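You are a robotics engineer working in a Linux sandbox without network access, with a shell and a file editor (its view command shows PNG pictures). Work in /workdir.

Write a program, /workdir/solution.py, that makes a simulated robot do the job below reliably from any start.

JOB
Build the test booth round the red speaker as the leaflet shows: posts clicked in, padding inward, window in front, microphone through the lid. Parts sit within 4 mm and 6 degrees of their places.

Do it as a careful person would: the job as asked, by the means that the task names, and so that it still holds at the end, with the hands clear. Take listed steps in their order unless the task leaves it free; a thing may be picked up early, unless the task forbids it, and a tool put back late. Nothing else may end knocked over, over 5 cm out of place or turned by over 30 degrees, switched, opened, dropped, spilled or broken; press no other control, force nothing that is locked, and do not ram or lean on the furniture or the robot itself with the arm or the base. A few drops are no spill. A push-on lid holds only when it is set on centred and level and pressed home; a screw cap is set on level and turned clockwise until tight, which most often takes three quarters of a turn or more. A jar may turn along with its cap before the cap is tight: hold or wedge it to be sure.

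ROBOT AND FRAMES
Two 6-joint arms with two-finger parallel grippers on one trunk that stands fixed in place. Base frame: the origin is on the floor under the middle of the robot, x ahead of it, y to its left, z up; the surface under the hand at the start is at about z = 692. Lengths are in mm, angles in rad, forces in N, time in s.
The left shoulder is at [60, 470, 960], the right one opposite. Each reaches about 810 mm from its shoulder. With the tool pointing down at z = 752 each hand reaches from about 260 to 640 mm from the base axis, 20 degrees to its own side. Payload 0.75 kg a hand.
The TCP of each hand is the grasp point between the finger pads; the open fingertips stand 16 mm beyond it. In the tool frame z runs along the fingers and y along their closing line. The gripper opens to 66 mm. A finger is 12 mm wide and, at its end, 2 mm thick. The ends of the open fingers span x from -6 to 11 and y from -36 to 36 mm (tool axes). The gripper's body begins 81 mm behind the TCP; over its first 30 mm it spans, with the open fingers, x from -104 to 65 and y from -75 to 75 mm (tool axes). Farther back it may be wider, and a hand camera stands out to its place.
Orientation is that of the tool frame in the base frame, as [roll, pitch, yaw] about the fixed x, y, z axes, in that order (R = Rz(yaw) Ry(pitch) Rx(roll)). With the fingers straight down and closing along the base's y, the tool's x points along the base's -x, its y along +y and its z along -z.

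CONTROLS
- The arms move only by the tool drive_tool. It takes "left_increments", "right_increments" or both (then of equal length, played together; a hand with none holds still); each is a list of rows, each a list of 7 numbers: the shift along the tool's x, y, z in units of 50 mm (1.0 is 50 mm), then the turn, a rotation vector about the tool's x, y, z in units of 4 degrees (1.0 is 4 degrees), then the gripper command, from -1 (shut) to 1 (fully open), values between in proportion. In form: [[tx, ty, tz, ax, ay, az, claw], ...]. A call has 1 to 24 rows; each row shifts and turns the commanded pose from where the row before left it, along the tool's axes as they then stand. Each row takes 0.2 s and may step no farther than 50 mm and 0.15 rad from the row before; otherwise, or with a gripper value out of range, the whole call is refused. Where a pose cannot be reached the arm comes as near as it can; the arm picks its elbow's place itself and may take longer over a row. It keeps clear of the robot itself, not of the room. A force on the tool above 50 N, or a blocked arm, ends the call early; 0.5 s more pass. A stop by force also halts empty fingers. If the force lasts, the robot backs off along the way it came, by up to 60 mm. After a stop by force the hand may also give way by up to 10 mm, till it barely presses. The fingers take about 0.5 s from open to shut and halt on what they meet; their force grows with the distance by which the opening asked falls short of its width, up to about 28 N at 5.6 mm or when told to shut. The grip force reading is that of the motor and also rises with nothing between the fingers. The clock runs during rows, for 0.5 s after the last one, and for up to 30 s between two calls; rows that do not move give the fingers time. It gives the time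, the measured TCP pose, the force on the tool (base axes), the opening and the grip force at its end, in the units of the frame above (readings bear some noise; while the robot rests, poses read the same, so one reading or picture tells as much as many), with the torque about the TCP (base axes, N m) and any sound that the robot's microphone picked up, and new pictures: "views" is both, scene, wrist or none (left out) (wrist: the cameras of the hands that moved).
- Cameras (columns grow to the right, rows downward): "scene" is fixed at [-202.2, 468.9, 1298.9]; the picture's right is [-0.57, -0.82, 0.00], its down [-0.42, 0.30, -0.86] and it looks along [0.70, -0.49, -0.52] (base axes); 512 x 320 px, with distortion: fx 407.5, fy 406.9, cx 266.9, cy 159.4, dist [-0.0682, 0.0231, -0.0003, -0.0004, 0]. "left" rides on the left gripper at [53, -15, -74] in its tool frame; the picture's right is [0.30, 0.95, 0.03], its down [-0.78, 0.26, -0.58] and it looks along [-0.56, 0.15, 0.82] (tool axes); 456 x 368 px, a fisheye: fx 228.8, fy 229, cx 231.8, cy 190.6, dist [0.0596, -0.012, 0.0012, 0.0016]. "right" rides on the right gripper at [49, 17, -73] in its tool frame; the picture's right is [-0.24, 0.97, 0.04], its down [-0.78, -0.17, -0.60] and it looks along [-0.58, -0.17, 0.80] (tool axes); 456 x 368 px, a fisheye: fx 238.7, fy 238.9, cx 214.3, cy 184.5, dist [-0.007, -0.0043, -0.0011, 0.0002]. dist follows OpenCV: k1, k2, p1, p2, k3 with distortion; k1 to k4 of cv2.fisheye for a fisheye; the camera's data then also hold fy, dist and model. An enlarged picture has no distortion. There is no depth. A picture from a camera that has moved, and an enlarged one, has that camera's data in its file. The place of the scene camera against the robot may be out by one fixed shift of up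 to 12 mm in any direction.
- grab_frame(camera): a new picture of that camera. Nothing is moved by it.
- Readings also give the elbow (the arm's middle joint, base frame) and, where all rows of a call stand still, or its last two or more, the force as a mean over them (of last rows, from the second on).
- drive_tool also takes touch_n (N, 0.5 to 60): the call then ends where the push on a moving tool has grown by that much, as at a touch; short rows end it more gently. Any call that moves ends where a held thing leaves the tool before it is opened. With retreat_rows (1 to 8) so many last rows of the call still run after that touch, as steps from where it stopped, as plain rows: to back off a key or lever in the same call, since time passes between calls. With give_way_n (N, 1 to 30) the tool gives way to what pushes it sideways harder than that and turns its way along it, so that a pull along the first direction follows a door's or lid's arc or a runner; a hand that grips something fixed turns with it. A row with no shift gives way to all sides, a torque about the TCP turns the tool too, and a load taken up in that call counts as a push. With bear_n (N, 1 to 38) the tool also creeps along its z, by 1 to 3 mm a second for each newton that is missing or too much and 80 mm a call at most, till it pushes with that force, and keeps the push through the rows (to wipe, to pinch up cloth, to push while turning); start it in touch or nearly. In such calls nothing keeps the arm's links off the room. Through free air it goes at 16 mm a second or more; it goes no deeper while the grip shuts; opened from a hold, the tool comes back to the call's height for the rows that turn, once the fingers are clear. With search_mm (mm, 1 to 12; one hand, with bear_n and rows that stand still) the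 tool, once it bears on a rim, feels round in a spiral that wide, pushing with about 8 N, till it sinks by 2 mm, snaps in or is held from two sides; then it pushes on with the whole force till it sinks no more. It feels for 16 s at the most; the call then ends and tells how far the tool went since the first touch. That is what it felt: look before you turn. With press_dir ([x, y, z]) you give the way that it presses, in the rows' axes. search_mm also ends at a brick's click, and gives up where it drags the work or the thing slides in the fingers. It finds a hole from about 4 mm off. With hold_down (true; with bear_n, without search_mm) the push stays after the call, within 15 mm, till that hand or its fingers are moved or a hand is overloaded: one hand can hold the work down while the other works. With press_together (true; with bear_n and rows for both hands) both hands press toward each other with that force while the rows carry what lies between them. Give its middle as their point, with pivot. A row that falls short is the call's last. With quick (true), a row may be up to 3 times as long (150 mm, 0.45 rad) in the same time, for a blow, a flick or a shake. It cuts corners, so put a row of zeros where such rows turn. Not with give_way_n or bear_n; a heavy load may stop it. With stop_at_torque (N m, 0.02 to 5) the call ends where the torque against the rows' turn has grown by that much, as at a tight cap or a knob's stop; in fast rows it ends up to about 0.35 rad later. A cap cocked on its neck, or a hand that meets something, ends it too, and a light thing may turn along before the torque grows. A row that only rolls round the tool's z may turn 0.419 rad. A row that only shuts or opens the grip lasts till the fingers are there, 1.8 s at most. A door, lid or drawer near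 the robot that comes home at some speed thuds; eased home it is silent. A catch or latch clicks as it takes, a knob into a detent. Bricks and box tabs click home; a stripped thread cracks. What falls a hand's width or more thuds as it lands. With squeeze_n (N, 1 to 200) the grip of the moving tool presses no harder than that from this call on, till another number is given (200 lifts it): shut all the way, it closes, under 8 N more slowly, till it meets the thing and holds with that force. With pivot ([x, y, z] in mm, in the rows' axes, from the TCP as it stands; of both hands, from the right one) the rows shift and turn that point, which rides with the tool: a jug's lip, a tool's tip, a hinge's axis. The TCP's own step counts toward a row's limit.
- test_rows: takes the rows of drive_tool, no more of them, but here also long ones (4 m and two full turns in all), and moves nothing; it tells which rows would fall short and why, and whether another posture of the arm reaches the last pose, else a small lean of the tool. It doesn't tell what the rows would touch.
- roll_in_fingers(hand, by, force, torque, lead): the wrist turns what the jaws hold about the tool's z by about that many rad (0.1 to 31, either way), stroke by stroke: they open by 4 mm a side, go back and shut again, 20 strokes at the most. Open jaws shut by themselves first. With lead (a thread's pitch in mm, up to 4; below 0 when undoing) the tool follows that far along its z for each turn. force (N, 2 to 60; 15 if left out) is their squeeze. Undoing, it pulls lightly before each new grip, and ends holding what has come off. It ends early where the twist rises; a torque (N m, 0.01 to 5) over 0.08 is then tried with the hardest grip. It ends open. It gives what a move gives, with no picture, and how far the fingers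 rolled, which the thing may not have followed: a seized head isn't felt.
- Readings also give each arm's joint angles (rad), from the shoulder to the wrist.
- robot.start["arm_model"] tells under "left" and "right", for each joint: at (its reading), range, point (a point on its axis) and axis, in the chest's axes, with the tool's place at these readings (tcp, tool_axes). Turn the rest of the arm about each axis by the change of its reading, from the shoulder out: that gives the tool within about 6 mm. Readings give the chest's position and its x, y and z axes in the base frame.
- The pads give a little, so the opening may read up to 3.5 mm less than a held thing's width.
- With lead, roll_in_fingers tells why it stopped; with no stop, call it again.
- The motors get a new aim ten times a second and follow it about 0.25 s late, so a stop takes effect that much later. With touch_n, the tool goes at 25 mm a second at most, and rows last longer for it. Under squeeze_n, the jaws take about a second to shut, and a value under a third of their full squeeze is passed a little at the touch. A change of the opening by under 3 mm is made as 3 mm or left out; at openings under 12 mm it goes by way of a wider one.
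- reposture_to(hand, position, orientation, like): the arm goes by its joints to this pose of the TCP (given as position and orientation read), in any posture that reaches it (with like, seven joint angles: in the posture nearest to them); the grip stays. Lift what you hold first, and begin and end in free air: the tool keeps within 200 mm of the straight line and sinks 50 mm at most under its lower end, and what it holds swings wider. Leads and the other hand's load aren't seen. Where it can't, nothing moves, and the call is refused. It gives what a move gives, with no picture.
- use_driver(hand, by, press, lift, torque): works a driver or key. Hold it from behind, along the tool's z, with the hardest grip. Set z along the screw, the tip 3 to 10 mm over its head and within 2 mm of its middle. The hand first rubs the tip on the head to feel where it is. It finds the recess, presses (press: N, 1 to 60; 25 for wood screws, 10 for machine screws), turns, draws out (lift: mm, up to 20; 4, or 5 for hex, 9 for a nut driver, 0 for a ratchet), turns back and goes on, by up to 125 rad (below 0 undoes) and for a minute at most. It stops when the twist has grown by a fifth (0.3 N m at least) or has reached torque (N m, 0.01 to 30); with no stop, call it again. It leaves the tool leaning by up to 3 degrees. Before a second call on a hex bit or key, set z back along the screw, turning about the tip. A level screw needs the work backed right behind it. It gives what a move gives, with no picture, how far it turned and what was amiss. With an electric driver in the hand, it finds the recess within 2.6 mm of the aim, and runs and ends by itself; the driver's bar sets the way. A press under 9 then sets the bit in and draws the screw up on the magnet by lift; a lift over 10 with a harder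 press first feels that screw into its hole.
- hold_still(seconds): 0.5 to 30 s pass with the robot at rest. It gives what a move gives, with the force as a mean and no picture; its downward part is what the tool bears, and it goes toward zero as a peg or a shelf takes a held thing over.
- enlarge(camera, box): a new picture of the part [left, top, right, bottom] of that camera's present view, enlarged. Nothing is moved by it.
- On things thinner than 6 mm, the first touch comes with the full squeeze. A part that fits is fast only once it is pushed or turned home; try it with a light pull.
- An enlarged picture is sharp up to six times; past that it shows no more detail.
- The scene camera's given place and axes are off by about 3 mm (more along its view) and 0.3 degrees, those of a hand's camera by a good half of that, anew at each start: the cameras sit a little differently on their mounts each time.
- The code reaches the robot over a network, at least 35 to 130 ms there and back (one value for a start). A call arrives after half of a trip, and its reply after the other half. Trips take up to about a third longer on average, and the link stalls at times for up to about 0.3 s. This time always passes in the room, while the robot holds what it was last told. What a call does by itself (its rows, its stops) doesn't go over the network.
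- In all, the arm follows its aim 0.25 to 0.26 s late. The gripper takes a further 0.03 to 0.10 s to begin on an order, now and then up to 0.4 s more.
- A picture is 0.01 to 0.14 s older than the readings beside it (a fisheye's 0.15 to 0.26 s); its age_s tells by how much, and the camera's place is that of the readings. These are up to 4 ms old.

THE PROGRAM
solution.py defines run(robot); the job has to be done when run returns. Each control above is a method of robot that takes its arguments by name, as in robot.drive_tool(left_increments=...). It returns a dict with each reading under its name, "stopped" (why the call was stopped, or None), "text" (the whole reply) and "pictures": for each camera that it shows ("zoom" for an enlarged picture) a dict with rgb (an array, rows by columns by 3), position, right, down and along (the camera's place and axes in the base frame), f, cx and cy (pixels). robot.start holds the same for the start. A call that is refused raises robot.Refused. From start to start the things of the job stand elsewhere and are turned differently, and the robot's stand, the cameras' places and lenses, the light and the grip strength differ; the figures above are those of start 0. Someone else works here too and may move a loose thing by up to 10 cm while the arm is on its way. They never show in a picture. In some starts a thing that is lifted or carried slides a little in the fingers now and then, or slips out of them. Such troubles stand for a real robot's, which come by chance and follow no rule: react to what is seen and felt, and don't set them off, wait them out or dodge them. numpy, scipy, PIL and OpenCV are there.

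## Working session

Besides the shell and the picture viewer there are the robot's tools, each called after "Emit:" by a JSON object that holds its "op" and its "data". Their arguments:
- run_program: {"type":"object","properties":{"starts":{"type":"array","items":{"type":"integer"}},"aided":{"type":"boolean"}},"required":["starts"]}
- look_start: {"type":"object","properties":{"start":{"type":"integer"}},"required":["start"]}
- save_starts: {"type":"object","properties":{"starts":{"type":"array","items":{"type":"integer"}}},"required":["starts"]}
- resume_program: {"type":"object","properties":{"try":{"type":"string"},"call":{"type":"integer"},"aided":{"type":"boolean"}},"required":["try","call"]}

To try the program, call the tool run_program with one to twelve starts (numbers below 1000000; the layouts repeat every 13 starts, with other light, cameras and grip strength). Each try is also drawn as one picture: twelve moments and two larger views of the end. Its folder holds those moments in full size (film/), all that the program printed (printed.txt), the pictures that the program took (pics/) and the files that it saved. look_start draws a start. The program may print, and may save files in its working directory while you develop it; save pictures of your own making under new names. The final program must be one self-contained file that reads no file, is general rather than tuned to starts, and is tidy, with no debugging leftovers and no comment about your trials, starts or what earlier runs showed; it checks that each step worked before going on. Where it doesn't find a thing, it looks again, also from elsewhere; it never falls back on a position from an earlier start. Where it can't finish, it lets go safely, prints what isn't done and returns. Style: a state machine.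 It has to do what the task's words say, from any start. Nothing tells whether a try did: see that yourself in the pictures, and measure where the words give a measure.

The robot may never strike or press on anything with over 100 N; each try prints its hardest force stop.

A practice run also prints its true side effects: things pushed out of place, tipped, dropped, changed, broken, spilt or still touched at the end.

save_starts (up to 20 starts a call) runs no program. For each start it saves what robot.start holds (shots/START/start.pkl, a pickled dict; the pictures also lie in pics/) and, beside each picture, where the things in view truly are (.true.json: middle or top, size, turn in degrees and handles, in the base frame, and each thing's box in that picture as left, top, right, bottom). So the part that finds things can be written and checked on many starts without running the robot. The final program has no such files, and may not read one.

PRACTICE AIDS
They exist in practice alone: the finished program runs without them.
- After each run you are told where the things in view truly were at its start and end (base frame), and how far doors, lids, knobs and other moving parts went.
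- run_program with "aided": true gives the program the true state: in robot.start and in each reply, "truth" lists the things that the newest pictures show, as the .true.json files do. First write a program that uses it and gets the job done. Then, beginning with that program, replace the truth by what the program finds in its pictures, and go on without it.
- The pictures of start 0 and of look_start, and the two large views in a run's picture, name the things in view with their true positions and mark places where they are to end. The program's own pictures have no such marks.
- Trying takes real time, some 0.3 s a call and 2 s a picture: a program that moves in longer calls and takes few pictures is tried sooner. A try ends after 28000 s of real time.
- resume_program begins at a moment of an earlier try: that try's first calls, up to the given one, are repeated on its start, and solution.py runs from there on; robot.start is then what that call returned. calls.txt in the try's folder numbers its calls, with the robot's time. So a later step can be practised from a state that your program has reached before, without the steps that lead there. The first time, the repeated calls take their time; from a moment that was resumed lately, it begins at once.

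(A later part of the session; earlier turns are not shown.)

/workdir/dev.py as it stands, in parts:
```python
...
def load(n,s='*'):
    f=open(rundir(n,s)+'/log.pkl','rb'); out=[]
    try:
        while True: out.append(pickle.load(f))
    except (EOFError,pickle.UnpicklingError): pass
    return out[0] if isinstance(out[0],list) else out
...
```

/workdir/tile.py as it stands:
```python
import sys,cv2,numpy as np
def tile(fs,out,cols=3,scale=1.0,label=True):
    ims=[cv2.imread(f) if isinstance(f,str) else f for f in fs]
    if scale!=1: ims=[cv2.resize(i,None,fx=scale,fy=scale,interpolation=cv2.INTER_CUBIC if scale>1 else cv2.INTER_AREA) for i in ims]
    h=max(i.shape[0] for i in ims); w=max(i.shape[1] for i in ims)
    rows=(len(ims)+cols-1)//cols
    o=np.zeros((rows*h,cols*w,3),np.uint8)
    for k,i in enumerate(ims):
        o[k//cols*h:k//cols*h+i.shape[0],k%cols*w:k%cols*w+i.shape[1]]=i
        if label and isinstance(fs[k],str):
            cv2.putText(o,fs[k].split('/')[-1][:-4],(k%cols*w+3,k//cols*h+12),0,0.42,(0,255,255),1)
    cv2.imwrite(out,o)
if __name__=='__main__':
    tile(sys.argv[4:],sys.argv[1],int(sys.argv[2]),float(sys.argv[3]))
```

```bash
cd /workdir && awk '/== post/{n++} n==5' runs/022_start55/dbg.txt | cut -c1-170 | head -60; awk '/== speaker/{n++} n==1' runs/022_start55/dbg.txt | cut -c1-170 | head -30
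```

```text
== post [66.1 66.1  0. ] call 412 0.0 L0@[ 0. 72.] [-11.14 -10.54]
  fit 108 ok post 0.97/236 all 0.98 chi 6 [-1.2  0.   0.1] [0.1 0.1 0.1] call 417
  fit 109 ok post 0.89/254 all 0.90 chi 3 [-0.2 -0.1 -0.1] [-0.   0.  -0.1] call 420
   grasp [ 0.08  0.38 -0.24]
  fit 110 ok post 0.90/165 all 0.90 chi 1 [ 0.3 -0.1  0.8] [-0.3 -0.2  0.1] call 430
 then 0.0 L0@[ 0. 72.]
  fit 111 ok base 0.86/220 all 0.89 chi 9 [ 0.1  0.  -0. ] [0. 0. 0.] call 435
  fit 112 ok post 0.97/70 all 0.97 chi 0 [ 0.   0.  -0.1] [ 0.1 -0.   0. ] call 435
   seen [ 0.2  0.2 25.4 -0.1 -0.2 -0.2] [25.39 25.34 25.36 25.31]
   peck (0, 0) 4 [-0.3 -0.4  8.  -0.1  0.1 -0.4] 11.6 [ 0.  -0.4  2.1]
  fit 113 ok base 0.70/213 all 0.82 chi 37 [ 0.2 -0.  -0.1] [0. 0. 0.] call 441
  fit 114 ok post 0.97/71 all 0.97 chi 1 [ 0.  -0.2 -0. ] [-0.1 -0.  -0. ] call 441
   seen [-0.1 -1.   9.4 -0.3  0.1 -0.5] [9.43 9.47 9.35 9.39]
  fit 115 ok base 0.64/222 all 0.68 chi 12 [ 0.3 -0.1 -0. ] [ 0. -0.  0.] call 444
  fit 116 ok post 0.81/72 all 0.81 chi 4 [-0.   0.7  0.2] [0.7 0.  0. ] call 444
   seen [-0.6 -1.  24.9  0.1  0.5 -0.1] [24.82 24.96 24.84 24.98]
   peck (0, 0) 4 [-0.2  0.1  8.   0.  -0.  -0.1] 11.6 [ 1.2 -0.4  2.9]
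  fit 117 ok base 0.87/214 all 0.90 chi 15 [-0.3 -0.  -0.1] [-0.   0.  -0.1] call 450
  fit 118 ok post 0.96/71 all 0.96 chi 1 [0.1 0.5 0.1] [ 0.4 -0.   0. ] call 450
   seen [ 0.6 -0.2  8.7 -0.   0.4  0.1] [8.65 8.76 8.63 8.75]
   down [-1.  -0.7  3.9 -0.1  0.4  0. ] [-9.3 10.3  6.1]
   down [-1.1 -0.7  3.8 -0.1  0.4  0. ] [-8.7  9.5  5.9]
   push [-1.  -0.4  3.6 -0.1  0.3  0. ] [-1.9  1.9  7.1]
   push [-1.  -0.3  3.5  0.   0.2  0.1] [-6.3  5.5  8.7]
  call 455 heard snap stopped None
   press 6 [-0.3 -0.6  2.9 -0.1  0.2  0. ] [ 7.1 -6.9  8.9] True
  fit 119 ok post 0.80/324 all 0.77 chi 8 [ 0.5 -0.9  3.4] [ 0.3 -0.3  0.2] call 463
 final [6.2  0.58] [ 0.51 -0.11  6.18]
SETBACK the post is not in its place 463
== speaker [0.  0.  9.8] call 152 0.6 R30@[ 0. 32.] [-11.17  -9.92]
  fit 54 ok speaker 0.73/161 all 0.76 chi 2 [0.2 0.2 0.2] [ 0.1 -0.1  0.1] call 157
  fit 55 ok speaker 0.68/165 all 0.71 chi 15 [-0.1  0.3 -0.1] [ 0. -0. -0.] call 160
   grasp [ 0.17 -0.4  -0.34]
  fit 56 ok speaker 0.67/144 all 0.67 chi 0 [ 0.  -0.   0.4] [0.4 0.3 0. ] call 169
 then 0.4 R30@[ 0. 32.]
  fit 57 ok base 0.92/308 all 0.93 chi 2 [-0.  -0.1  0.1] [-0.  0. -0.] call 173
  fit 58 ok speaker 0.61/82 all 0.61 chi 1 [ 0.1 -0.3  0.2] [-0.1 -0.1  0. ] call 173
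   seen [-1.3  1.8  7.2  0.6  0.8  0.2] [7.3  6.65 7.79 7.14]
   peck (0, 0) 4 [ 2.7 -2.   0.6 -0.4 -0.6 -0.1] 0.0 [-6.4 -7.   1.7]
  fit 59 ok base 0.91/308 all 0.93 chi 5 [ 0.4  0.3 -0. ] [ 0. -0.  0.] call 179
  fit 60 ok speaker 0.56/82 all 0.56 chi 1 [ 0.1 -0.2  0.1] [-0.  -0.1  0. ] call 179
   seen [ 2.2 -1.7  0.8 -0.3 -0.4 -0.1] [0.77 1.08 0.51 0.81]
  fit 61 ok base 0.91/307 all 0.92 chi 3 [-0.1  0.2 -0. ] [-0. -0. -0.] call 182
  fit 62 ok speaker 0.61/82 all 0.61 chi 1 [-0.1 -0.1 -0.2] [-0.1 -0.1  0. ] call 182
   seen [ 3.4 -1.4  1.1 -0.1 -0.5 -0.1] [1.18 1.38 0.83 1.03]
  fit 63 ok speaker 0.69/284 all 0.83 chi 23 [-0.8  1.5 -0.9] [-0.3 -0.5 -0.7] call 190
 final [5.27 0.1 ] [ 4.58 -2.6   0.3 ]
SETBACK the speaker is not in its place 190
```

```bash
cd /workdir && rm -f v/a.png; python3 tile.py v/a.png 2 1.6 runs/022_start55/f119_0.jpg runs/022_start55/f119_1.jpg runs/022_start54/f106_0.jpg runs/022_start54/f106_1.jpg; grep -A14 'SETBACK the post is not in its place' runs/022_start55/dbg.txt | cut -c1-160; grep -A14 'SETBACK the post is not in its place' runs/022_start54/dbg.txt | cut -c1-160
```

```text
SETBACK the post is not in its place 463
== post [66.1 66.1  0. ] call 474 0.0 L10@[ 0. 72.] [-11.16 -10.65]
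  fit 120 ok post 0.64/234 all 0.75 chi 14 [-0.5  0.7  0.1] [-0.1 -0.1 -0.4] call 478
  fit 121 ok post 0.65/237 all 0.74 chi 23 [ 0.5 -0.1 -0.1] [-0.  -0.   0.3] call 481
   grasp [-0.32 -0.04 -0.14]
  fit 122 ok post 0.77/166 all 0.77 chi 5 [ 0.4 -0.9  0.8] [-0.8  0.7  0. ] call 491
 then 0.0 L10@[ 0. 72.]
  fit 123 FAILED base 0.29/287 all 0.39 chi 20 [ 3.5  4.8 -0.2] [0.1 0.  0.5] call 495
SETBACK the base is not where it was 495
  call 505 heard None stopped stopped (left hand): the arm was blocked; the commanded pose is now the measured one
SETBACK the left arm was stopped: stopped (left hand): the arm was blocked; the commanded pose is now the measured one 505
  call 515 heard None stopped stopped in row 4 (left hand): the force on the tool passed its limit at 50 N (the readings are from after the stop); the commanded
SETBACK the left arm was stopped: stopped in row 4 (left hand): the force on the tool passed its limit at 50 N (the readings are from after the stop); the comma
  call 523 heard None stopped stopped in row 4 (left hand): the force on the tool passed its limit at 50 N (the readings are from after the stop); the commanded
SETBACK the left arm was stopped: stopped in row 4 (left hand): the force on the tool passed its limit at 50 N (the readings are from after the stop); the comma
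SETBACK the post is not in its place 373
== post [-66.1  66.1   0. ] call 383 0.1 R10@[ 0. 72.] [-7.57 -4.92]
  fit 107 ok post 0.90/242 all 0.84 chi 15 [-1.4 -0.3 -0.7] [ 0.3  0.  -0.4] call 387
  fit 108 ok post 0.73/246 all 0.74 chi 59 [-0.4 -0.  -0.1] [-0.  -0.  -0.1] call 390
   grasp [-1.72  0.67 -0.53]
  fit 109 ok post 0.92/131 all 0.92 chi 11 [1.3 1.7 0. ] [ 1.6 -0.5  0.2] call 402
 then 0.0 R10@[ 0. 72.]
SETBACK the post slipped 404
  fit 110 ok base 0.84/96 all 0.81 chi 16 [-3.2 -8.8  0.4] [ 0. -0.  7.] call 417
  fit 111 ok post 0.94/198 all 0.94 chi 2 [-0.4 -0.7  0.6] [-0.1  0.1  0.3] call 419
== post [-66.1  66.1   0. ] call 419 0.0 R10@[ 0. 72.] [-7.49 -5.33]
  fit 112 ok post 0.89/238 all 0.80 chi 5 [-0.4  0.1 -0.2] [-0.   0.   0.4] call 422
  fit 113 ok post 0.86/249 all 0.81 chi 25 [-0.   0.1 -0. ] [-0.  -0.  -0.2] call 425
   grasp [0.28 0.52 0.21]
  fit 114 ok post 0.92/131 all 0.92 chi 8 [-0.7  1.2  0.9] [ 1.2 -0.4 -0.1] call 435
```

View /workdir/v/a.png

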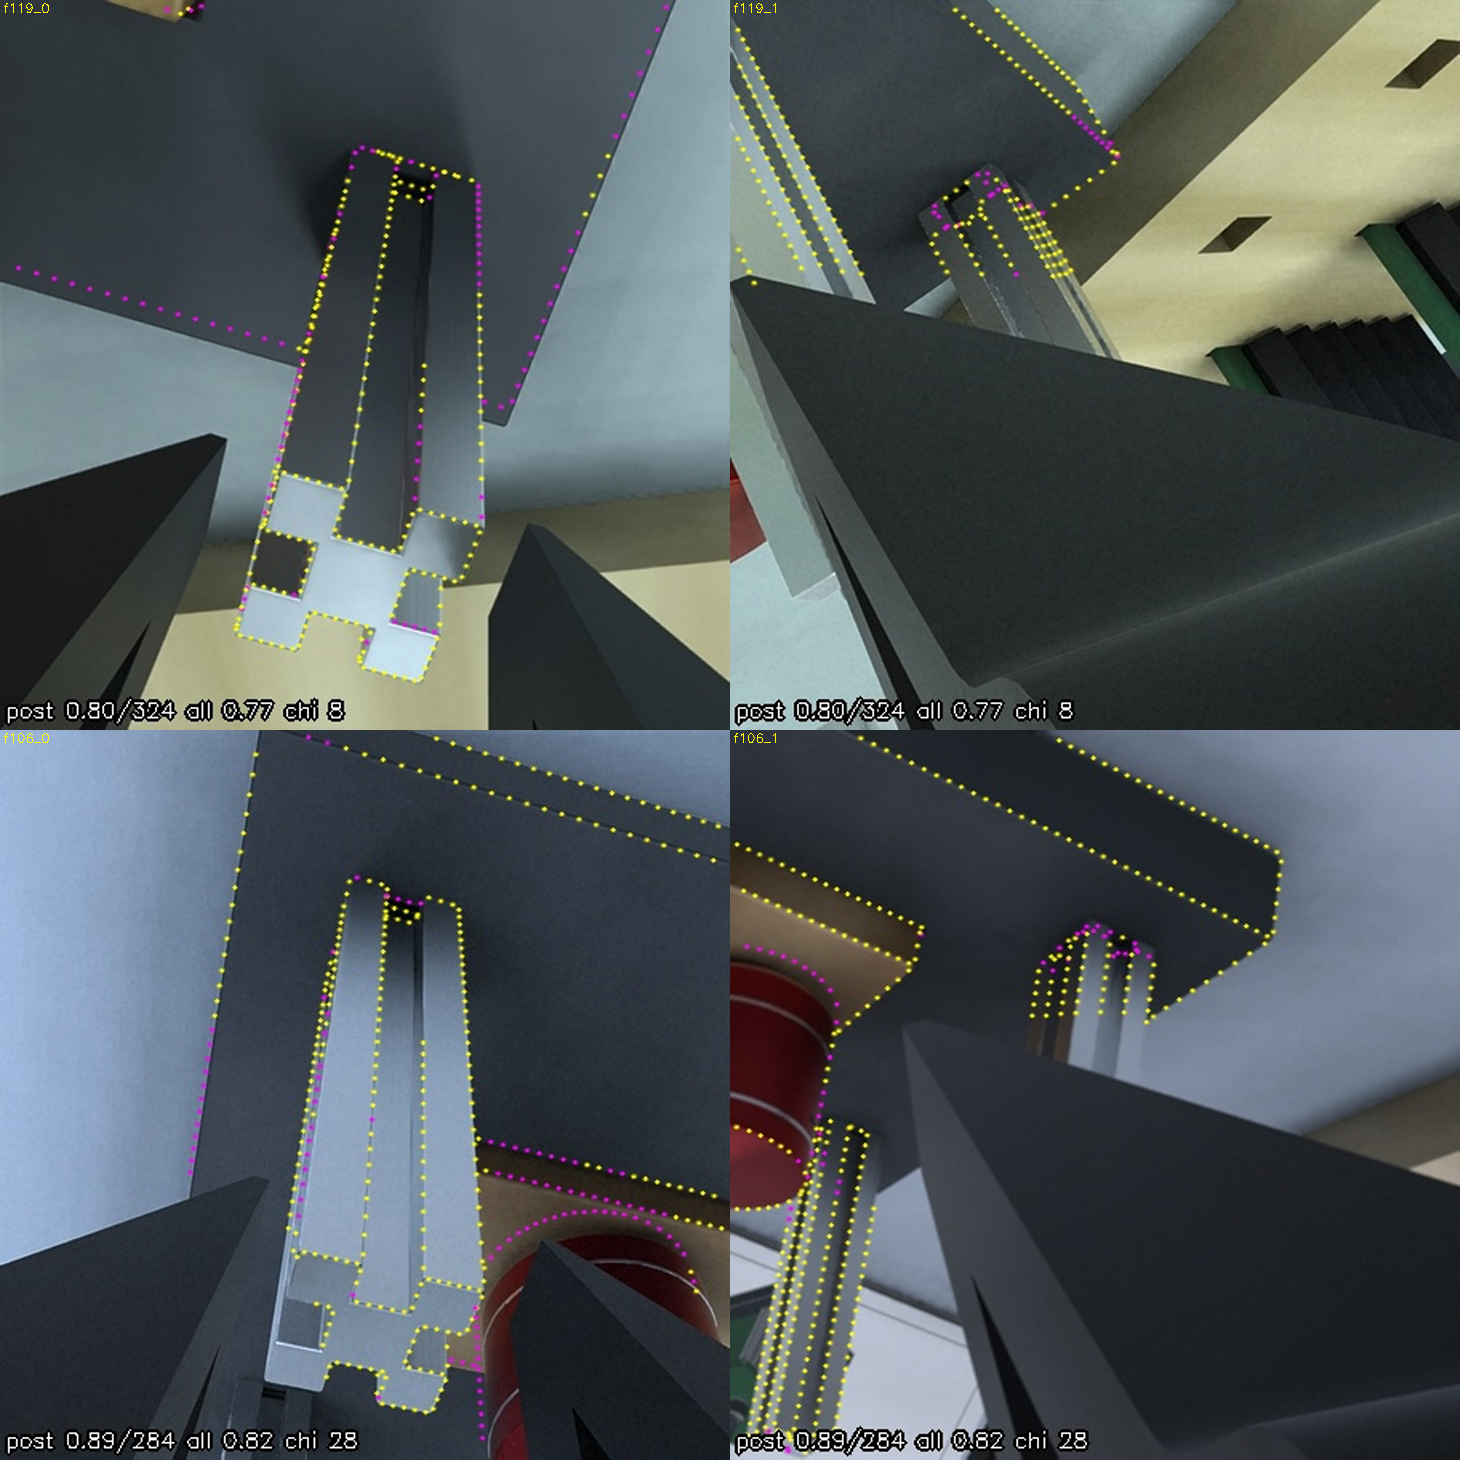

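```bash
cd /workdir && awk '/== window/{n++} n==1' runs/022_start58/dbg.txt | cut -c1-170 | head -32; awk '/== micro/{n++} n>=1' runs/022_start64/dbg.txt | cut -c1-170 | head -70
```

```text
== window [  0.  -66.1   0. ] call 594 3.3 R40@[14. 76.] [-10.24   6.77]
  fit 145 ok window 0.95/102 all 0.97 chi 1 [-0.5  0.4  0.1] [-0.  -0.   0.3] call 598
  fit 146 ok window 0.98/91 all 0.99 chi 9 [ 0.1  0.5 -0. ] [0. 0. 0.] call 602
   grasp [ 0.01 -0.82 -0.02]
  fit 147 ok window 0.51/74 all 0.51 chi 10 [-0.9  0.2 -1.1] [ 0.3 -1.1  0.5] call 610
 then 0.8 R40@[14. 76.]
  fit 148 ok base 0.99/79 all 0.90 chi 2 [-0.3 -0.1  0. ] [-0.  0. -0.] call 614
  fit 149 ok window 0.54/90 all 0.54 chi 7 [-1.1 -0.1 -0.5] [-0.2  0.1 -0.1] call 614
   seen [  0.1  -0.3 125.5   0.2  -0.3  -0.6] [125.18 125.2  125.83 125.85]
   peck (0, 0) 4 [  4.1   6.4 119.8   0.8  -2.1   0.4] 108.6 [-5.6  1.2 34. ]
   peck (0, 0) 7 [ -2.8   5.4 109.8   0.2  -0.7   0.4] 108.6 [-11.8  -3.7  25.6]
  fit 150 ok base 0.67/89 all 0.41 chi 22 [ 1.  -0.5  0.2] [ 0.  -0.   0.1] call 624
  fit 151 FAILED window 0.41/106 all 0.41 chi 6 [16.6  2.8 -0.8] [ 1.1 -7.  -1.3] call 624
SETBACK the window does not show in the hand 624
  fit 152 FAILED window 0.36/204 all 0.36 chi 3 [  6.5  -1.6 -11.3] [-1.9 -2.  -1.8] call 637
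  fit 153 FAILED window 0.28/177 all 0.28 chi 9 [51.4 -6.2 15. ] [ -2.9 -18.1  -2.4] call 640
  fit 154 FAILED window 0.34/195 all 0.34 chi 4 [ 21.8  -1.  -15.4] [-1.2 -7.5 -1.2] call 644
SETBACK the window does not show in the hand 644
  fit 155 FAILED window 0.46/168 all 0.46 chi 4 [ 24.3  -0.6 -10.7] [-1.6 -8.6 -1.5] call 653
  fit 156 FAILED window 0.44/229 all 0.44 chi 7 [20.9 -1.3 22.6] [ 0.2 -2.8 -2.8] call 656
  fit 157 FAILED window 0.27/159 all 0.27 chi 7 [50.9 -4.1 19.2] [ -2.5 -18.3  -0.6] call 659
SETBACK the window does not show in the hand 659
  fit 158 FAILED window 0.42/192 all 0.42 chi 3 [13.2  0.9 -5.9] [-0.9 -4.5 -1.4] call 666
  fit 159 FAILED window 0.35/203 all 0.35 chi 4 [27.9  0.5 -7.2] [ -1.4 -11.5  -1.2] call 670
  fit 160 FAILED window 0.33/221 all 0.33 chi 3 [ 15.9   0.4 -21.6] [-0.2 -4.3 -0.7] call 673
SETBACK the window does not show in the hand 673
  fit 161 FAILED window 0.23/179 all 0.23 chi 1 [-0.2  0.3 -1.2] [0.1 0.6 0.6] call 680
  fit 162 FAILED window 0.34/191 all 0.34 chi 7 [ 23.3  -0.2 -32.2] [ 0.5 -3.3 -0.6] call 683
  fit 163 FAILED window 0.40/176 all 0.40 chi 5 [ 32.    0.5 -21.5] [  0.2 -10.6  -1.4] call 686
SETBACK the window does not show in the hand 686
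  fit 164 FAILED window 0.43/224 all 0.43 chi 4 [ 40.6  -2.5 -15.5] [ -1.2 -16.   -1.9] call 693
  fit 165 FAILED window 0.29/158 all 0.29 chi 1 [-0.6  0.3 -0.1] [0.  0.3 0.5] call 697
== microphone [ 0.   0.  84.5] call 680 0.3 R10@[ 0. 84.] [ 0.18 -1.98]
  fit 167 ok microphone 0.64/146 all 0.70 chi 3 [-0.2  0.2  0.3] [-0.1 -0.1  0.2] call 684
  fit 168 ok microphone 0.72/156 all 0.76 chi 6 [-0.  -0.1 -0.1] [0.1 0.  0.2] call 687
   grasp [0.95 0.34 0.15]
  fit 169 ok microphone 0.93/67 all 0.93 chi 2 [-0.3 -0.1  0.6] [-0.7  0.1  0. ] call 697
 then 0.2 R10@[ 0. 84.]
  fit 170 ok base 1.00/56 all 0.87 chi 2 [-0.  -0.1  0. ] [-0.  0. -0.] call 701
  fit 171 ok microphone 0.95/63 all 0.95 chi 2 [ 0.  -0.2 -0.6] [0. 0. 0.] call 701
   seen [ 0.1  0.9 57.8  0.2  0.2  0.2] [57.78 57.88 57.71 57.82]
   peck (0, 0) 4 [-0.1 -0.  42.5 -0.  -0.1 -0. ] 45.2 [12.5  6.2  2.3]
   peck (0, 0) 7 [-0.2 -0.4 38.9 -0.1  0.  -0. ] 45.2 [5.  2.1 3.1]
  fit 172 ok base 0.97/60 all 0.87 chi 3 [ 0.3  0.2 -0.1] [0. 0. 0.] call 708
  fit 173 ok microphone 0.94/49 all 0.94 chi 0 [-0.   0.1  0. ] [0.1 0.  0. ] call 708
   seen [-0.5 -0.4 39.   0.1  0.2 -0. ] [39.   39.04 38.94 38.98]
   down [-0.8  0.2 25.3  0.2  0.1 -0.1] [12.7  7.6  1.1]
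   down [-0.6 -0.1 11.2 -0.1 -0.  -0.1] [6.7 3.4 1.2]
   down [-0.1 -0.6  2.6 -0.3 -0.2 -0.1] [-0.7 -0.7  7.4]
   press 6 [-0.6  0.1  2.5 -0.2 -0.1  0. ] [5.9 2.9 8.2] False
   press 14 [-0.7  0.1  2.5 -0.2 -0.1  0. ] [ 5.8  3.8 15.8] False
  fit 174 ok base 0.96/72 all 0.86 chi 2 [ 0.  0. -0.] [ 0.  0. -0.] call 716
  fit 175 ok microphone 0.88/33 all 0.88 chi 0 [ 0.  -0.  -0.2] [0.1 0.  0. ] call 716
   seen [-0.9  0.7  2.1 -0.   0.1  0.1] [2.15 2.16 2.1  2.11]
  fit 176 FAILED microphone 0.43/191 all 0.45 chi 3 [0.5 0.3 0.7] [ 0.2 -0.4 -0.1] call 724
SETBACK the microphone does not show in its place 724
  fit 177 ok base 0.90/101 all 0.84 chi 6 [-0.3 -0.5  0.1] [-0.   0.   0.1] call 735
  fit 178 ok microphone 0.90/113 all 0.90 chi 1 [-0.   0.8  1.6] [ 0.2 -0.1  0.4] call 737
== microphone [ 0.   0.  84.5] call 737 0.3 R10@[ 0. 84.] [ 0.17 -2.02]
  fit 179 ok microphone 0.72/128 all 0.84 chi 3 [ 0.4 -0.1 -0.9] [ 0.1 -0.   1. ] call 740
  fit 180 ok microphone 0.80/132 all 0.83 chi 19 [ 0.1  0.1 -0.4] [0.1 0.  0.7] call 743
   grasp [-0.71 -0.25 -0.25]
  fit 181 ok microphone 0.87/71 all 0.87 chi 1 [-0.1 -0.7  0.6] [-0.5  0.   0. ] call 754
 then 0.2 R10@[ 0. 84.]
  fit 182 ok base 0.86/83 all 0.82 chi 2 [-0.3  0.1  0. ] [-0.  -0.  -0.1] call 758
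  fit 183 ok microphone 0.95/73 all 0.95 chi 0 [-0.  -0.1 -0.3] [ 0.1  0.  -0. ] call 758
   seen [-0.2 -0.5 58.  -0.2  0.1  0.4] [58.09 58.02 58.01 57.94]
   peck (0, 0) 4 [ 0.6 -0.3 42.1 -0.5 -0.2  0.1] 45.0 [13.1  7.4  1.6]
   peck (0, 0) 7 [ 0.6 -0.5 40.9 -0.3 -0.2  0. ] 45.0 [-1.4 -0.6  1.1]
  fit 184 ok base 0.83/92 all 0.82 chi 1 [ 0.1 -0.1 -0. ] [-0.  0.  0.] call 765
  fit 185 ok microphone 0.95/56 all 0.95 chi 0 [-0.   0.2  0. ] [0.1 0.  0. ] call 765
   seen [ 0.1 -0.2 40.9 -0.2 -0.1  0.1] [40.95 40.86 40.97 40.89]
   down [ 0.3 -0.1 26.  -0.2 -0.2 -0. ] [2.2 0.4 2.1]
   down [-0.3 -0.  11.7 -0.2 -0.1  0. ] [ 1.  -0.6  3.1]
   down [ 0.8 -1.7  2.7 -0.5 -0.2 -0. ] [ 5.9  2.2 11.2]
   press 6 [-0.1 -0.   2.9 -0.1 -0.  -0.1] [-5.9 -3.5  4.9] False
   press 14 [ 0.  -0.3  2.8 -0.2 -0.1 -0.1] [ 3.   0.8 15.1] False
  fit 186 ok base 0.82/111 all 0.85 chi 11 [ 0.1 -0.1 -0. ] [ 0. -0.  0.] call 773
  fit 187 ok microphone 0.90/40 all 0.90 chi 1 [-0.   0.2 -0.1] [ 0.2  0.  -0. ] call 773
   seen [-0.8  0.9  2.4  0.   0.1  0. ] [2.43 2.45 2.41 2.43]
  fit 188 ok microphone 0.73/214 all 0.82 chi 24 [ 0.2 -0.5  0.9] [ 0.6 -0.   1.1] call 781
 final [3.66 0.68] [-0.5   0.84  3.52]
SETBACK the microphone is not in its place 781
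== microphone [ 0.   0.  84.5] call 789 0.3 R10@[ 0. 84.] [ 0.23 -2.81]
  fit 189 ok microphone 0.74/130 all 0.85 chi 2 [ 0.  -0.  -0.1] [-0.1  0.   0.8] call 793
  fit 190 ok microphone 0.83/132 all 0.86 chi 5 [ 0.   0.  -0.2] [ 0.  -0.   0.5] call 796
   grasp [0.36 0.72 0.56]
  fit 191 ok microphone 0.91/67 all 0.91 chi 1 [-0.2 -0.8  0.5] [-0.8 -0.   0. ] call 807
 then 0.2 R10@[ 0. 84.]
  fit 192 ok base 1.00/81 all 0.91 chi 5 [-0.8  0.9  0.1] [-0.  -0.  -0.2] call 811
  fit 193 ok microphone 0.94/48 all 0.94 chi 0 [ 0. -0. -0.] [0. 0. 0.] call 811
   seen [-0.1 -2.5 56.4 -0.1  0.4  0.1] [56.5  56.52 56.36 56.38]
   peck (0, 0) 4 [ 0.   0.6 40.3  0.2  0.  -0.1] 44.7 [13.6  7.3  2.1]
  fit 194 ok base 1.00/86 all 0.92 chi 7 [ 0.6  0.2 -0. ] [-0. -0.  0.] call 817
  fit 195 ok microphone 0.89/36 all 0.89 chi 0 [-0.   0.1 -0. ] [ 0.1  0.  -0. ] call 817
   seen [ 0.1  0.5 40.5  0.2  0.   0.1] [40.45 40.52 40.46 40.54]
   down [-0.3  0.8 27.4  0.1 -0.1 -0. ] [13.3  7.2  1.8]
   down [-0.3  0.8 12.4 -0.  -0.1  0. ] [2.6 0.5 2.4]
   down [ 0.4 -0.2  2.9 -0.1 -0.3 -0. ] [ 5.5  2.9 11.4]
   press 6 [-0.3  0.9  3.4 -0.  -0.1 -0. ] [-4.4 -1.7  4.4] False
   press 14 [-0.2  0.7  3.2 -0.1 -0.1 -0. ] [ 5.   2.5 16.8] False
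  fit 196 ok base 1.00/99 all 0.93 chi 2 [ 0.1 -0.1 -0.1] [-0. -0.  0.] call 825
```

```bash
cd /workdir && ls runs/022_start53 | grep -v '^f[0-9]\|^s[0-9]'; ls runs/022_start53/film | head -20; python3 - <<'E'
import glob,re,collections,numpy as np
np.set_printoptions(precision=1,suppress=True,linewidth=200)
D=collections.defaultdict(list)
for d in sorted(glob.glob('runs/0[12]*_start*')):
    if int(d[5:8])<14: continue
    try: L=open(d+'/dbg.txt').read().splitlines()
    except: continue
    for l in L:
        if l.startswith('== '): k=l[3:].split('[')[0]
        if l.startswith(' final'):
            v=list(map(float,re.findall(r'-?[\d.]+',l)))
            if len(v)==5: D[k].append(v)
for k,v in D.items():
    v=np.array(v); print(k,len(v),'med',np.median(v,0),'z',v[:,4][-22:])
E
```

```text
calls.txt
dbg.txt
film
film.png
log.pkl
pics
printed.txt
solution.py
00_0s.png
01_41s.png
02_70s.png
03_107s.png
04_158s.png
05_234s.png
06_290s.png
07_398s.png
08_547s.png
09_715s.png
10_794s.png
11_919s.png
sample block  9 med [ 0.8  0.6 -0.2 -0.2  0.4] z [ 0.7  1.  -0.1  0.2  0.2  0.6  0.5  0.1  0.4]
speaker  10 med [ 2.   0.4 -0.2  0.   0.7] z [ 2.4  1.8  0.6  0.3  0.8  0.8 -0.   0.5  0.   2. ]
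post  38 med [ 0.8  0.3  0.1 -0.   0.8] z [1.9 0.3 0.5 0.6 0.8 1.6 0.8 0.7 0.6 0.5 0.8 0.7 0.7 0.7 0.7 0.7 0.8 1.  1.4 1.2 1.3 0.9]
padded wall  18 med [ 0.8  0.5  0.  -0.1  0.2] z [0.3 0.2 0.2 0.5 0.1 0.2 0.2 0.1 0.8 0.  0.1 0.2 0.2 0.6 0.1 0.5 0.4 0.7]
window  4 med [0.8 0.4 0.  0.  0.4] z [-0.4  0.3  0.4  0.5]
lid  4 med [ 1.   0.2 -0.4 -0.1  0.6] z [0.8 0.4 0.4 1. ]
microphone  6 med [ 2.   0.6 -0.2  0.6  1.8] z [ 1.6  1.8  1.9  3.5  4.1 -0.5]
```

```bash
cd /workdir && rm -f v/a.png; python3 tile.py v/a.png 3 1.2 runs/022_start58/f146_0.jpg runs/022_start58/f147_0.jpg runs/022_start58/f149_0.jpg runs/022_start58/f149_1.jpg runs/022_start58/f151_0.jpg runs/022_start58/f151_1.jpg
```

```text
(no output)
```

View /workdir/v/a.png

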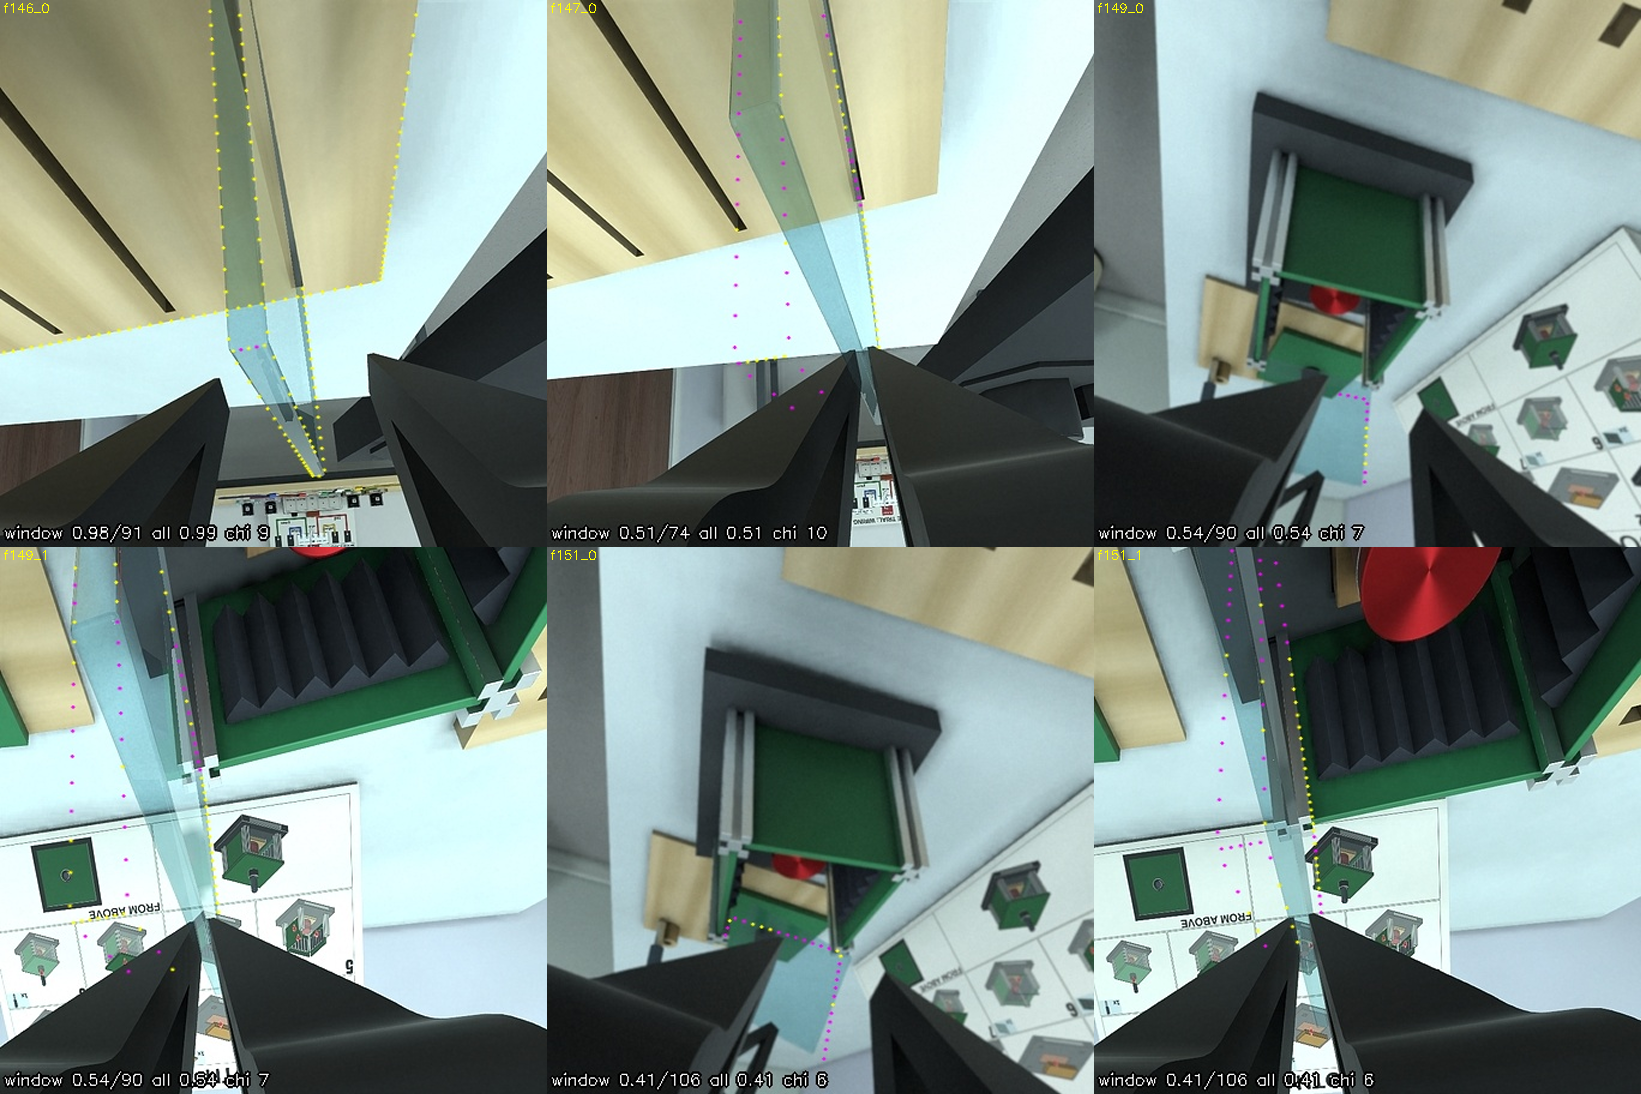

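```bash
cd /workdir && cat dev.py replay.py; python3 - <<'E'
from dev import *
import pickle
def calls(d):
    f=open(d+'/log.pkl','rb'); out=[]
    while 1:
        try: x=pickle.load(f)
        except EOFError: break
        if x[0]!='note': out.append(x)
    return out
for d,a,b,s in (('runs/022_start58',602,611,'right'),('runs/022_start59',393,402,'left'),('runs/022_start63',456,466,'right')):
    C=calls(d); print(d)
    for i in range(a,b):
        n,k,r=C[i]
        if s+'_force' in r: print(i,n,r[s+'_position'],r[s+'_force'],r[s+'_torque'],r[s+'_width'],r[s+'_grasp_force'],r.get('heard'))
        else: print(i,n)
E
grep -B5 'fingers missed' runs/022_start59/dbg.txt runs/022_start63/dbg.txt | cut -c17-170
```

```text
import pickle,sys,glob,time,json,os
for _f in sorted(glob.glob('/workdir/src/[a-y]_*.py')): exec(compile(open(_f).read(),_f,'exec'))
from tile import tile
np.set_printoptions(precision=2,suppress=True,linewidth=170)
def rundir(n,s='*'): return glob.glob('/workdir/runs/%03d_start%s'%(int(n),s))[0]
def load(n,s='*'):
    f=open(rundir(n,s)+'/log.pkl','rb'); out=[]
    try:
        while True: out.append(pickle.load(f))
    except (EOFError,pickle.UnpicklingError): pass
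    return out[0] if isinstance(out[0],list) else out
def truth_of(log):
    T={}
    for n,k,r in log:
        if n!='note':
            for t in r.get('truth',[]): T[t['name'],tuple(t['centre'])]=t
    return list(T.values())
def true_scale(T):
    g=lambda n:[t for t in T if t['name']==n][0]['size']
    s=(g('booth base')[0]+g('wall rack')[0]+g('wall rack')[1]+g('clear window')[0]+g('sample block')[0])/(190+240+280+120+90)
    h=(g('corner post')[2]+g('clear window')[2]+g('measuring microphone')[2]+g('red speaker')[2])/(115+100+96+48)
    return np.array([s,s,h])

def unpack(p): return Picture(dict(p,rgb=cv2.imdecode(p['rgb'],1)))
def reading(r,side): return pose(r[side+'_position'],Rotation.from_euler('xyz',r[side+'_orientation']).as_matrix())
exec(open('/workdir/exp/laydata.py').read())
def P(*a): pass
class _Un(pickle.Unpickler):
    def persistent_load(s,k): return None if k=='robot' else globals()[k]
def undump(f): return _Un(open(f,'rb')).load()
def things(T,name): return [t for t in T if t['name']==name]
# replay.py SOLUTION RUN START : replays logged replies; returns namespace
import pickle,glob,os,sys,cv2,numpy as np,types
class End(BaseException): pass
class Rep:
    class Refused(Exception): pass
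    def __init__(s,d,stop=None):
        f=open(d+'/log.pkl','rb'); s.L=[]
        try:
            while True: s.L.append(pickle.load(f))
        except (EOFError,pickle.UnpicklingError): pass
        s.start=s.un(s.L[0][2]); s.i=1; s.n=0; s.stop=stop
    def un(s,r): return dict(r,pictures={c:dict(p,rgb=cv2.imdecode(p['rgb'],1)) for c,p in r['pictures'].items()})
    def __getattr__(s,n):
        def g(**k):
            if s.i>=len(s.L) or s.n==s.stop: raise End()
            a,b,r=s.L[s.i]; s.i+=1
            if a=='note': raise s.Refused(r[2])
            assert a==n,(a,n,s.n); s.n+=1; s.args=b; return s.un(r)
        return g
def prepare(sol,run,start,stop=None,edits=()):
    d=glob.glob('/workdir/runs/%03d_start%s'%(run,start))[0]; src=open('/workdir/'+sol).read()
    for a,b in zip(edits[::2],edits[1::2]):
        assert a in src,a; src=src.replace(a,b)
    os.makedirs('/tmp/rp',exist_ok=True); os.chdir('/tmp/rp')
    m=types.ModuleType('sol'); sys.modules['sol']=m; exec(compile(src,sol,'exec'),m.__dict__); m.dump=lambda *a:None
    return m,Rep(d,stop)
def go(m,r):
    job=m.Job(r)
    try: job.run()
    except End: pass
    return job
runs/022_start58
602 enlarge
603 reposture_to [365.9, 105.3, 914.3] [-9.8, -14.3, -0.9] [0.01, 0.08, 0.12] 35.5 0.0 None
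604 reposture_to [364.6, 110.9, 908.8] [-12.0, -16.0, -1.3] [0.07, 0.04, 0.08] 35.5 0.1 None
605 drive_tool [365.1, 110.9, 908.7] [-2.9, -4.2, -0.5] [0.02, 0.1, 0.13] 3.3 33.0 None
606 reposture_to [365.4, 110.8, 918.9] [4.8, 6.4, -4.4] [-0.04, 0.03, 0.11] 3.3 33.1 None
607 reposture_to [364.8, 110.6, 930.9] [-0.5, -2.0, -4.7] [0.11, -0.01, 0.04] 3.3 33.5 None
608 reposture_to [365.6, 110.4, 941.0] [-9.1, -10.6, -2.7] [0.06, 0.02, 0.1] 3.7 32.9 None
609 reposture_to [365.8, 110.4, 952.9] [-12.5, -15.7, -3.0] [0.1, 0.0, 0.03] 3.3 32.6 None
610 enlarge
runs/022_start59
393 enlarge
394 reposture_to [543.8, 295.0, 895.7] [-7.6, -0.3, 2.8] [0.04, -0.06, -0.13] 35.8 0.0 None
395 reposture_to [546.4, 285.0, 894.2] [-8.0, 0.1, 3.6] [0.01, -0.09, -0.13] 35.8 0.1 None
396 reposture_to [548.4, 275.6, 892.4] [-7.9, 1.0, 2.8] [0.0, -0.08, -0.15] 35.8 0.1 None
397 enlarge
398 reposture_to [550.6, 266.4, 891.7] [-6.7, 1.1, 3.0] [-0.01, -0.12, -0.12] 35.8 0.0 None
399 reposture_to [552.6, 258.9, 890.1] [-5.9, 0.6, 2.3] [-0.04, 0.02, -0.15] 35.8 0.1 None
400 drive_tool [552.7, 257.8, 889.7] [-8.3, 1.6, 5.3] [0.15, 0.17, -0.08] 13.7 20.7 None
401 drive_tool [552.7, 257.8, 889.7] [-8.0, 0.6, 4.7] [0.15, 0.18, -0.1] 13.7 21.0 None
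runs/022_start63
456 drive_tool [287.6, -53.0, 983.7] [-2.2, -8.0, -1.0] [-0.09, 0.06, 0.05] 36.3 0.1 None
457 enlarge
458 reposture_to [290.1, -49.4, 976.2] [-0.6, 1.7, 3.6] [-0.08, 0.03, -0.06] 36.3 0.1 None
459 reposture_to [293.2, -44.7, 966.6] [-3.8, -7.0, -0.8] [-0.07, 0.12, -0.11] 36.3 0.1 None
460 reposture_to [295.6, -40.5, 958.5] [-3.0, -5.4, -0.3] [-0.16, -0.02, 0.07] 36.3 0.1 None
461 enlarge
462 reposture_to [298.4, -35.5, 952.7] [-2.7, -3.1, 0.4] [-0.08, 0.08, -0.08] 36.3 0.1 None
463 reposture_to [299.3, -34.0, 942.9] [0.0, 2.1, 3.2] [-0.07, 0.05, -0.08] 36.3 0.0 None
464 drive_tool [297.3, -33.9, 940.4] [-3.4, -1.1, 0.7] [0.04, -0.04, 0.14] 14.0 32.8 None
465 drive_tool [297.2, -34.0, 940.3] [-2.9, -1.0, 2.0] [0.02, -0.07, 0.09] 14.0 33.3 None
/dbg.txt- final [0.67 0.18] [-0.03  0.04  0.67]
/dbg.txt-== padded wall [66.1 -0.   0. ] call 389 5.7 L80@[42. 90.] R20@[-14.  86.] [0.59 4.61]
/dbg.txt-  fit 108 ok padded wall 0.94/93 all 0.86 chi 8 [-0.   0.1  0.5] [ 0.1 -0.   0. ] call 393
/dbg.txt-  fit 109 ok padded wall 0.88/94 all 0.90 chi 19 [-1.3  0.4  0.2] [-0.  -0.  -0.1] call 397
/dbg.txt-   grasp [ 0.03  0.43 -0.51]
/dbg.txt:SETBACK the fingers missed the padded wall 400

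/dbg.txt-  fit 113 ok padded wall 1.00/60 all 1.00 chi 1 [ 1.3 -0.2 -0.3] [ 0.1 -0.3  0. ] call 452
/dbg.txt- then 4.0 L60@[42. 90.] R0@[-14.  84.]
/dbg.txt-  fit 114 ok padded wall 0.93/97 all 0.93 chi 0 [ 1.3  0.3 -0.3] [ 0.1 -0.5 -0.1] call 457
/dbg.txt-  fit 115 ok padded wall 0.92/93 all 0.92 chi 0 [ 0.4  0.  -0.1] [ 0.  -0.3 -0. ] call 461
/dbg.txt-   grasp [-0.19 -0.68  0.55]
/dbg.txt:SETBACK the fingers missed the padded wall 464
```

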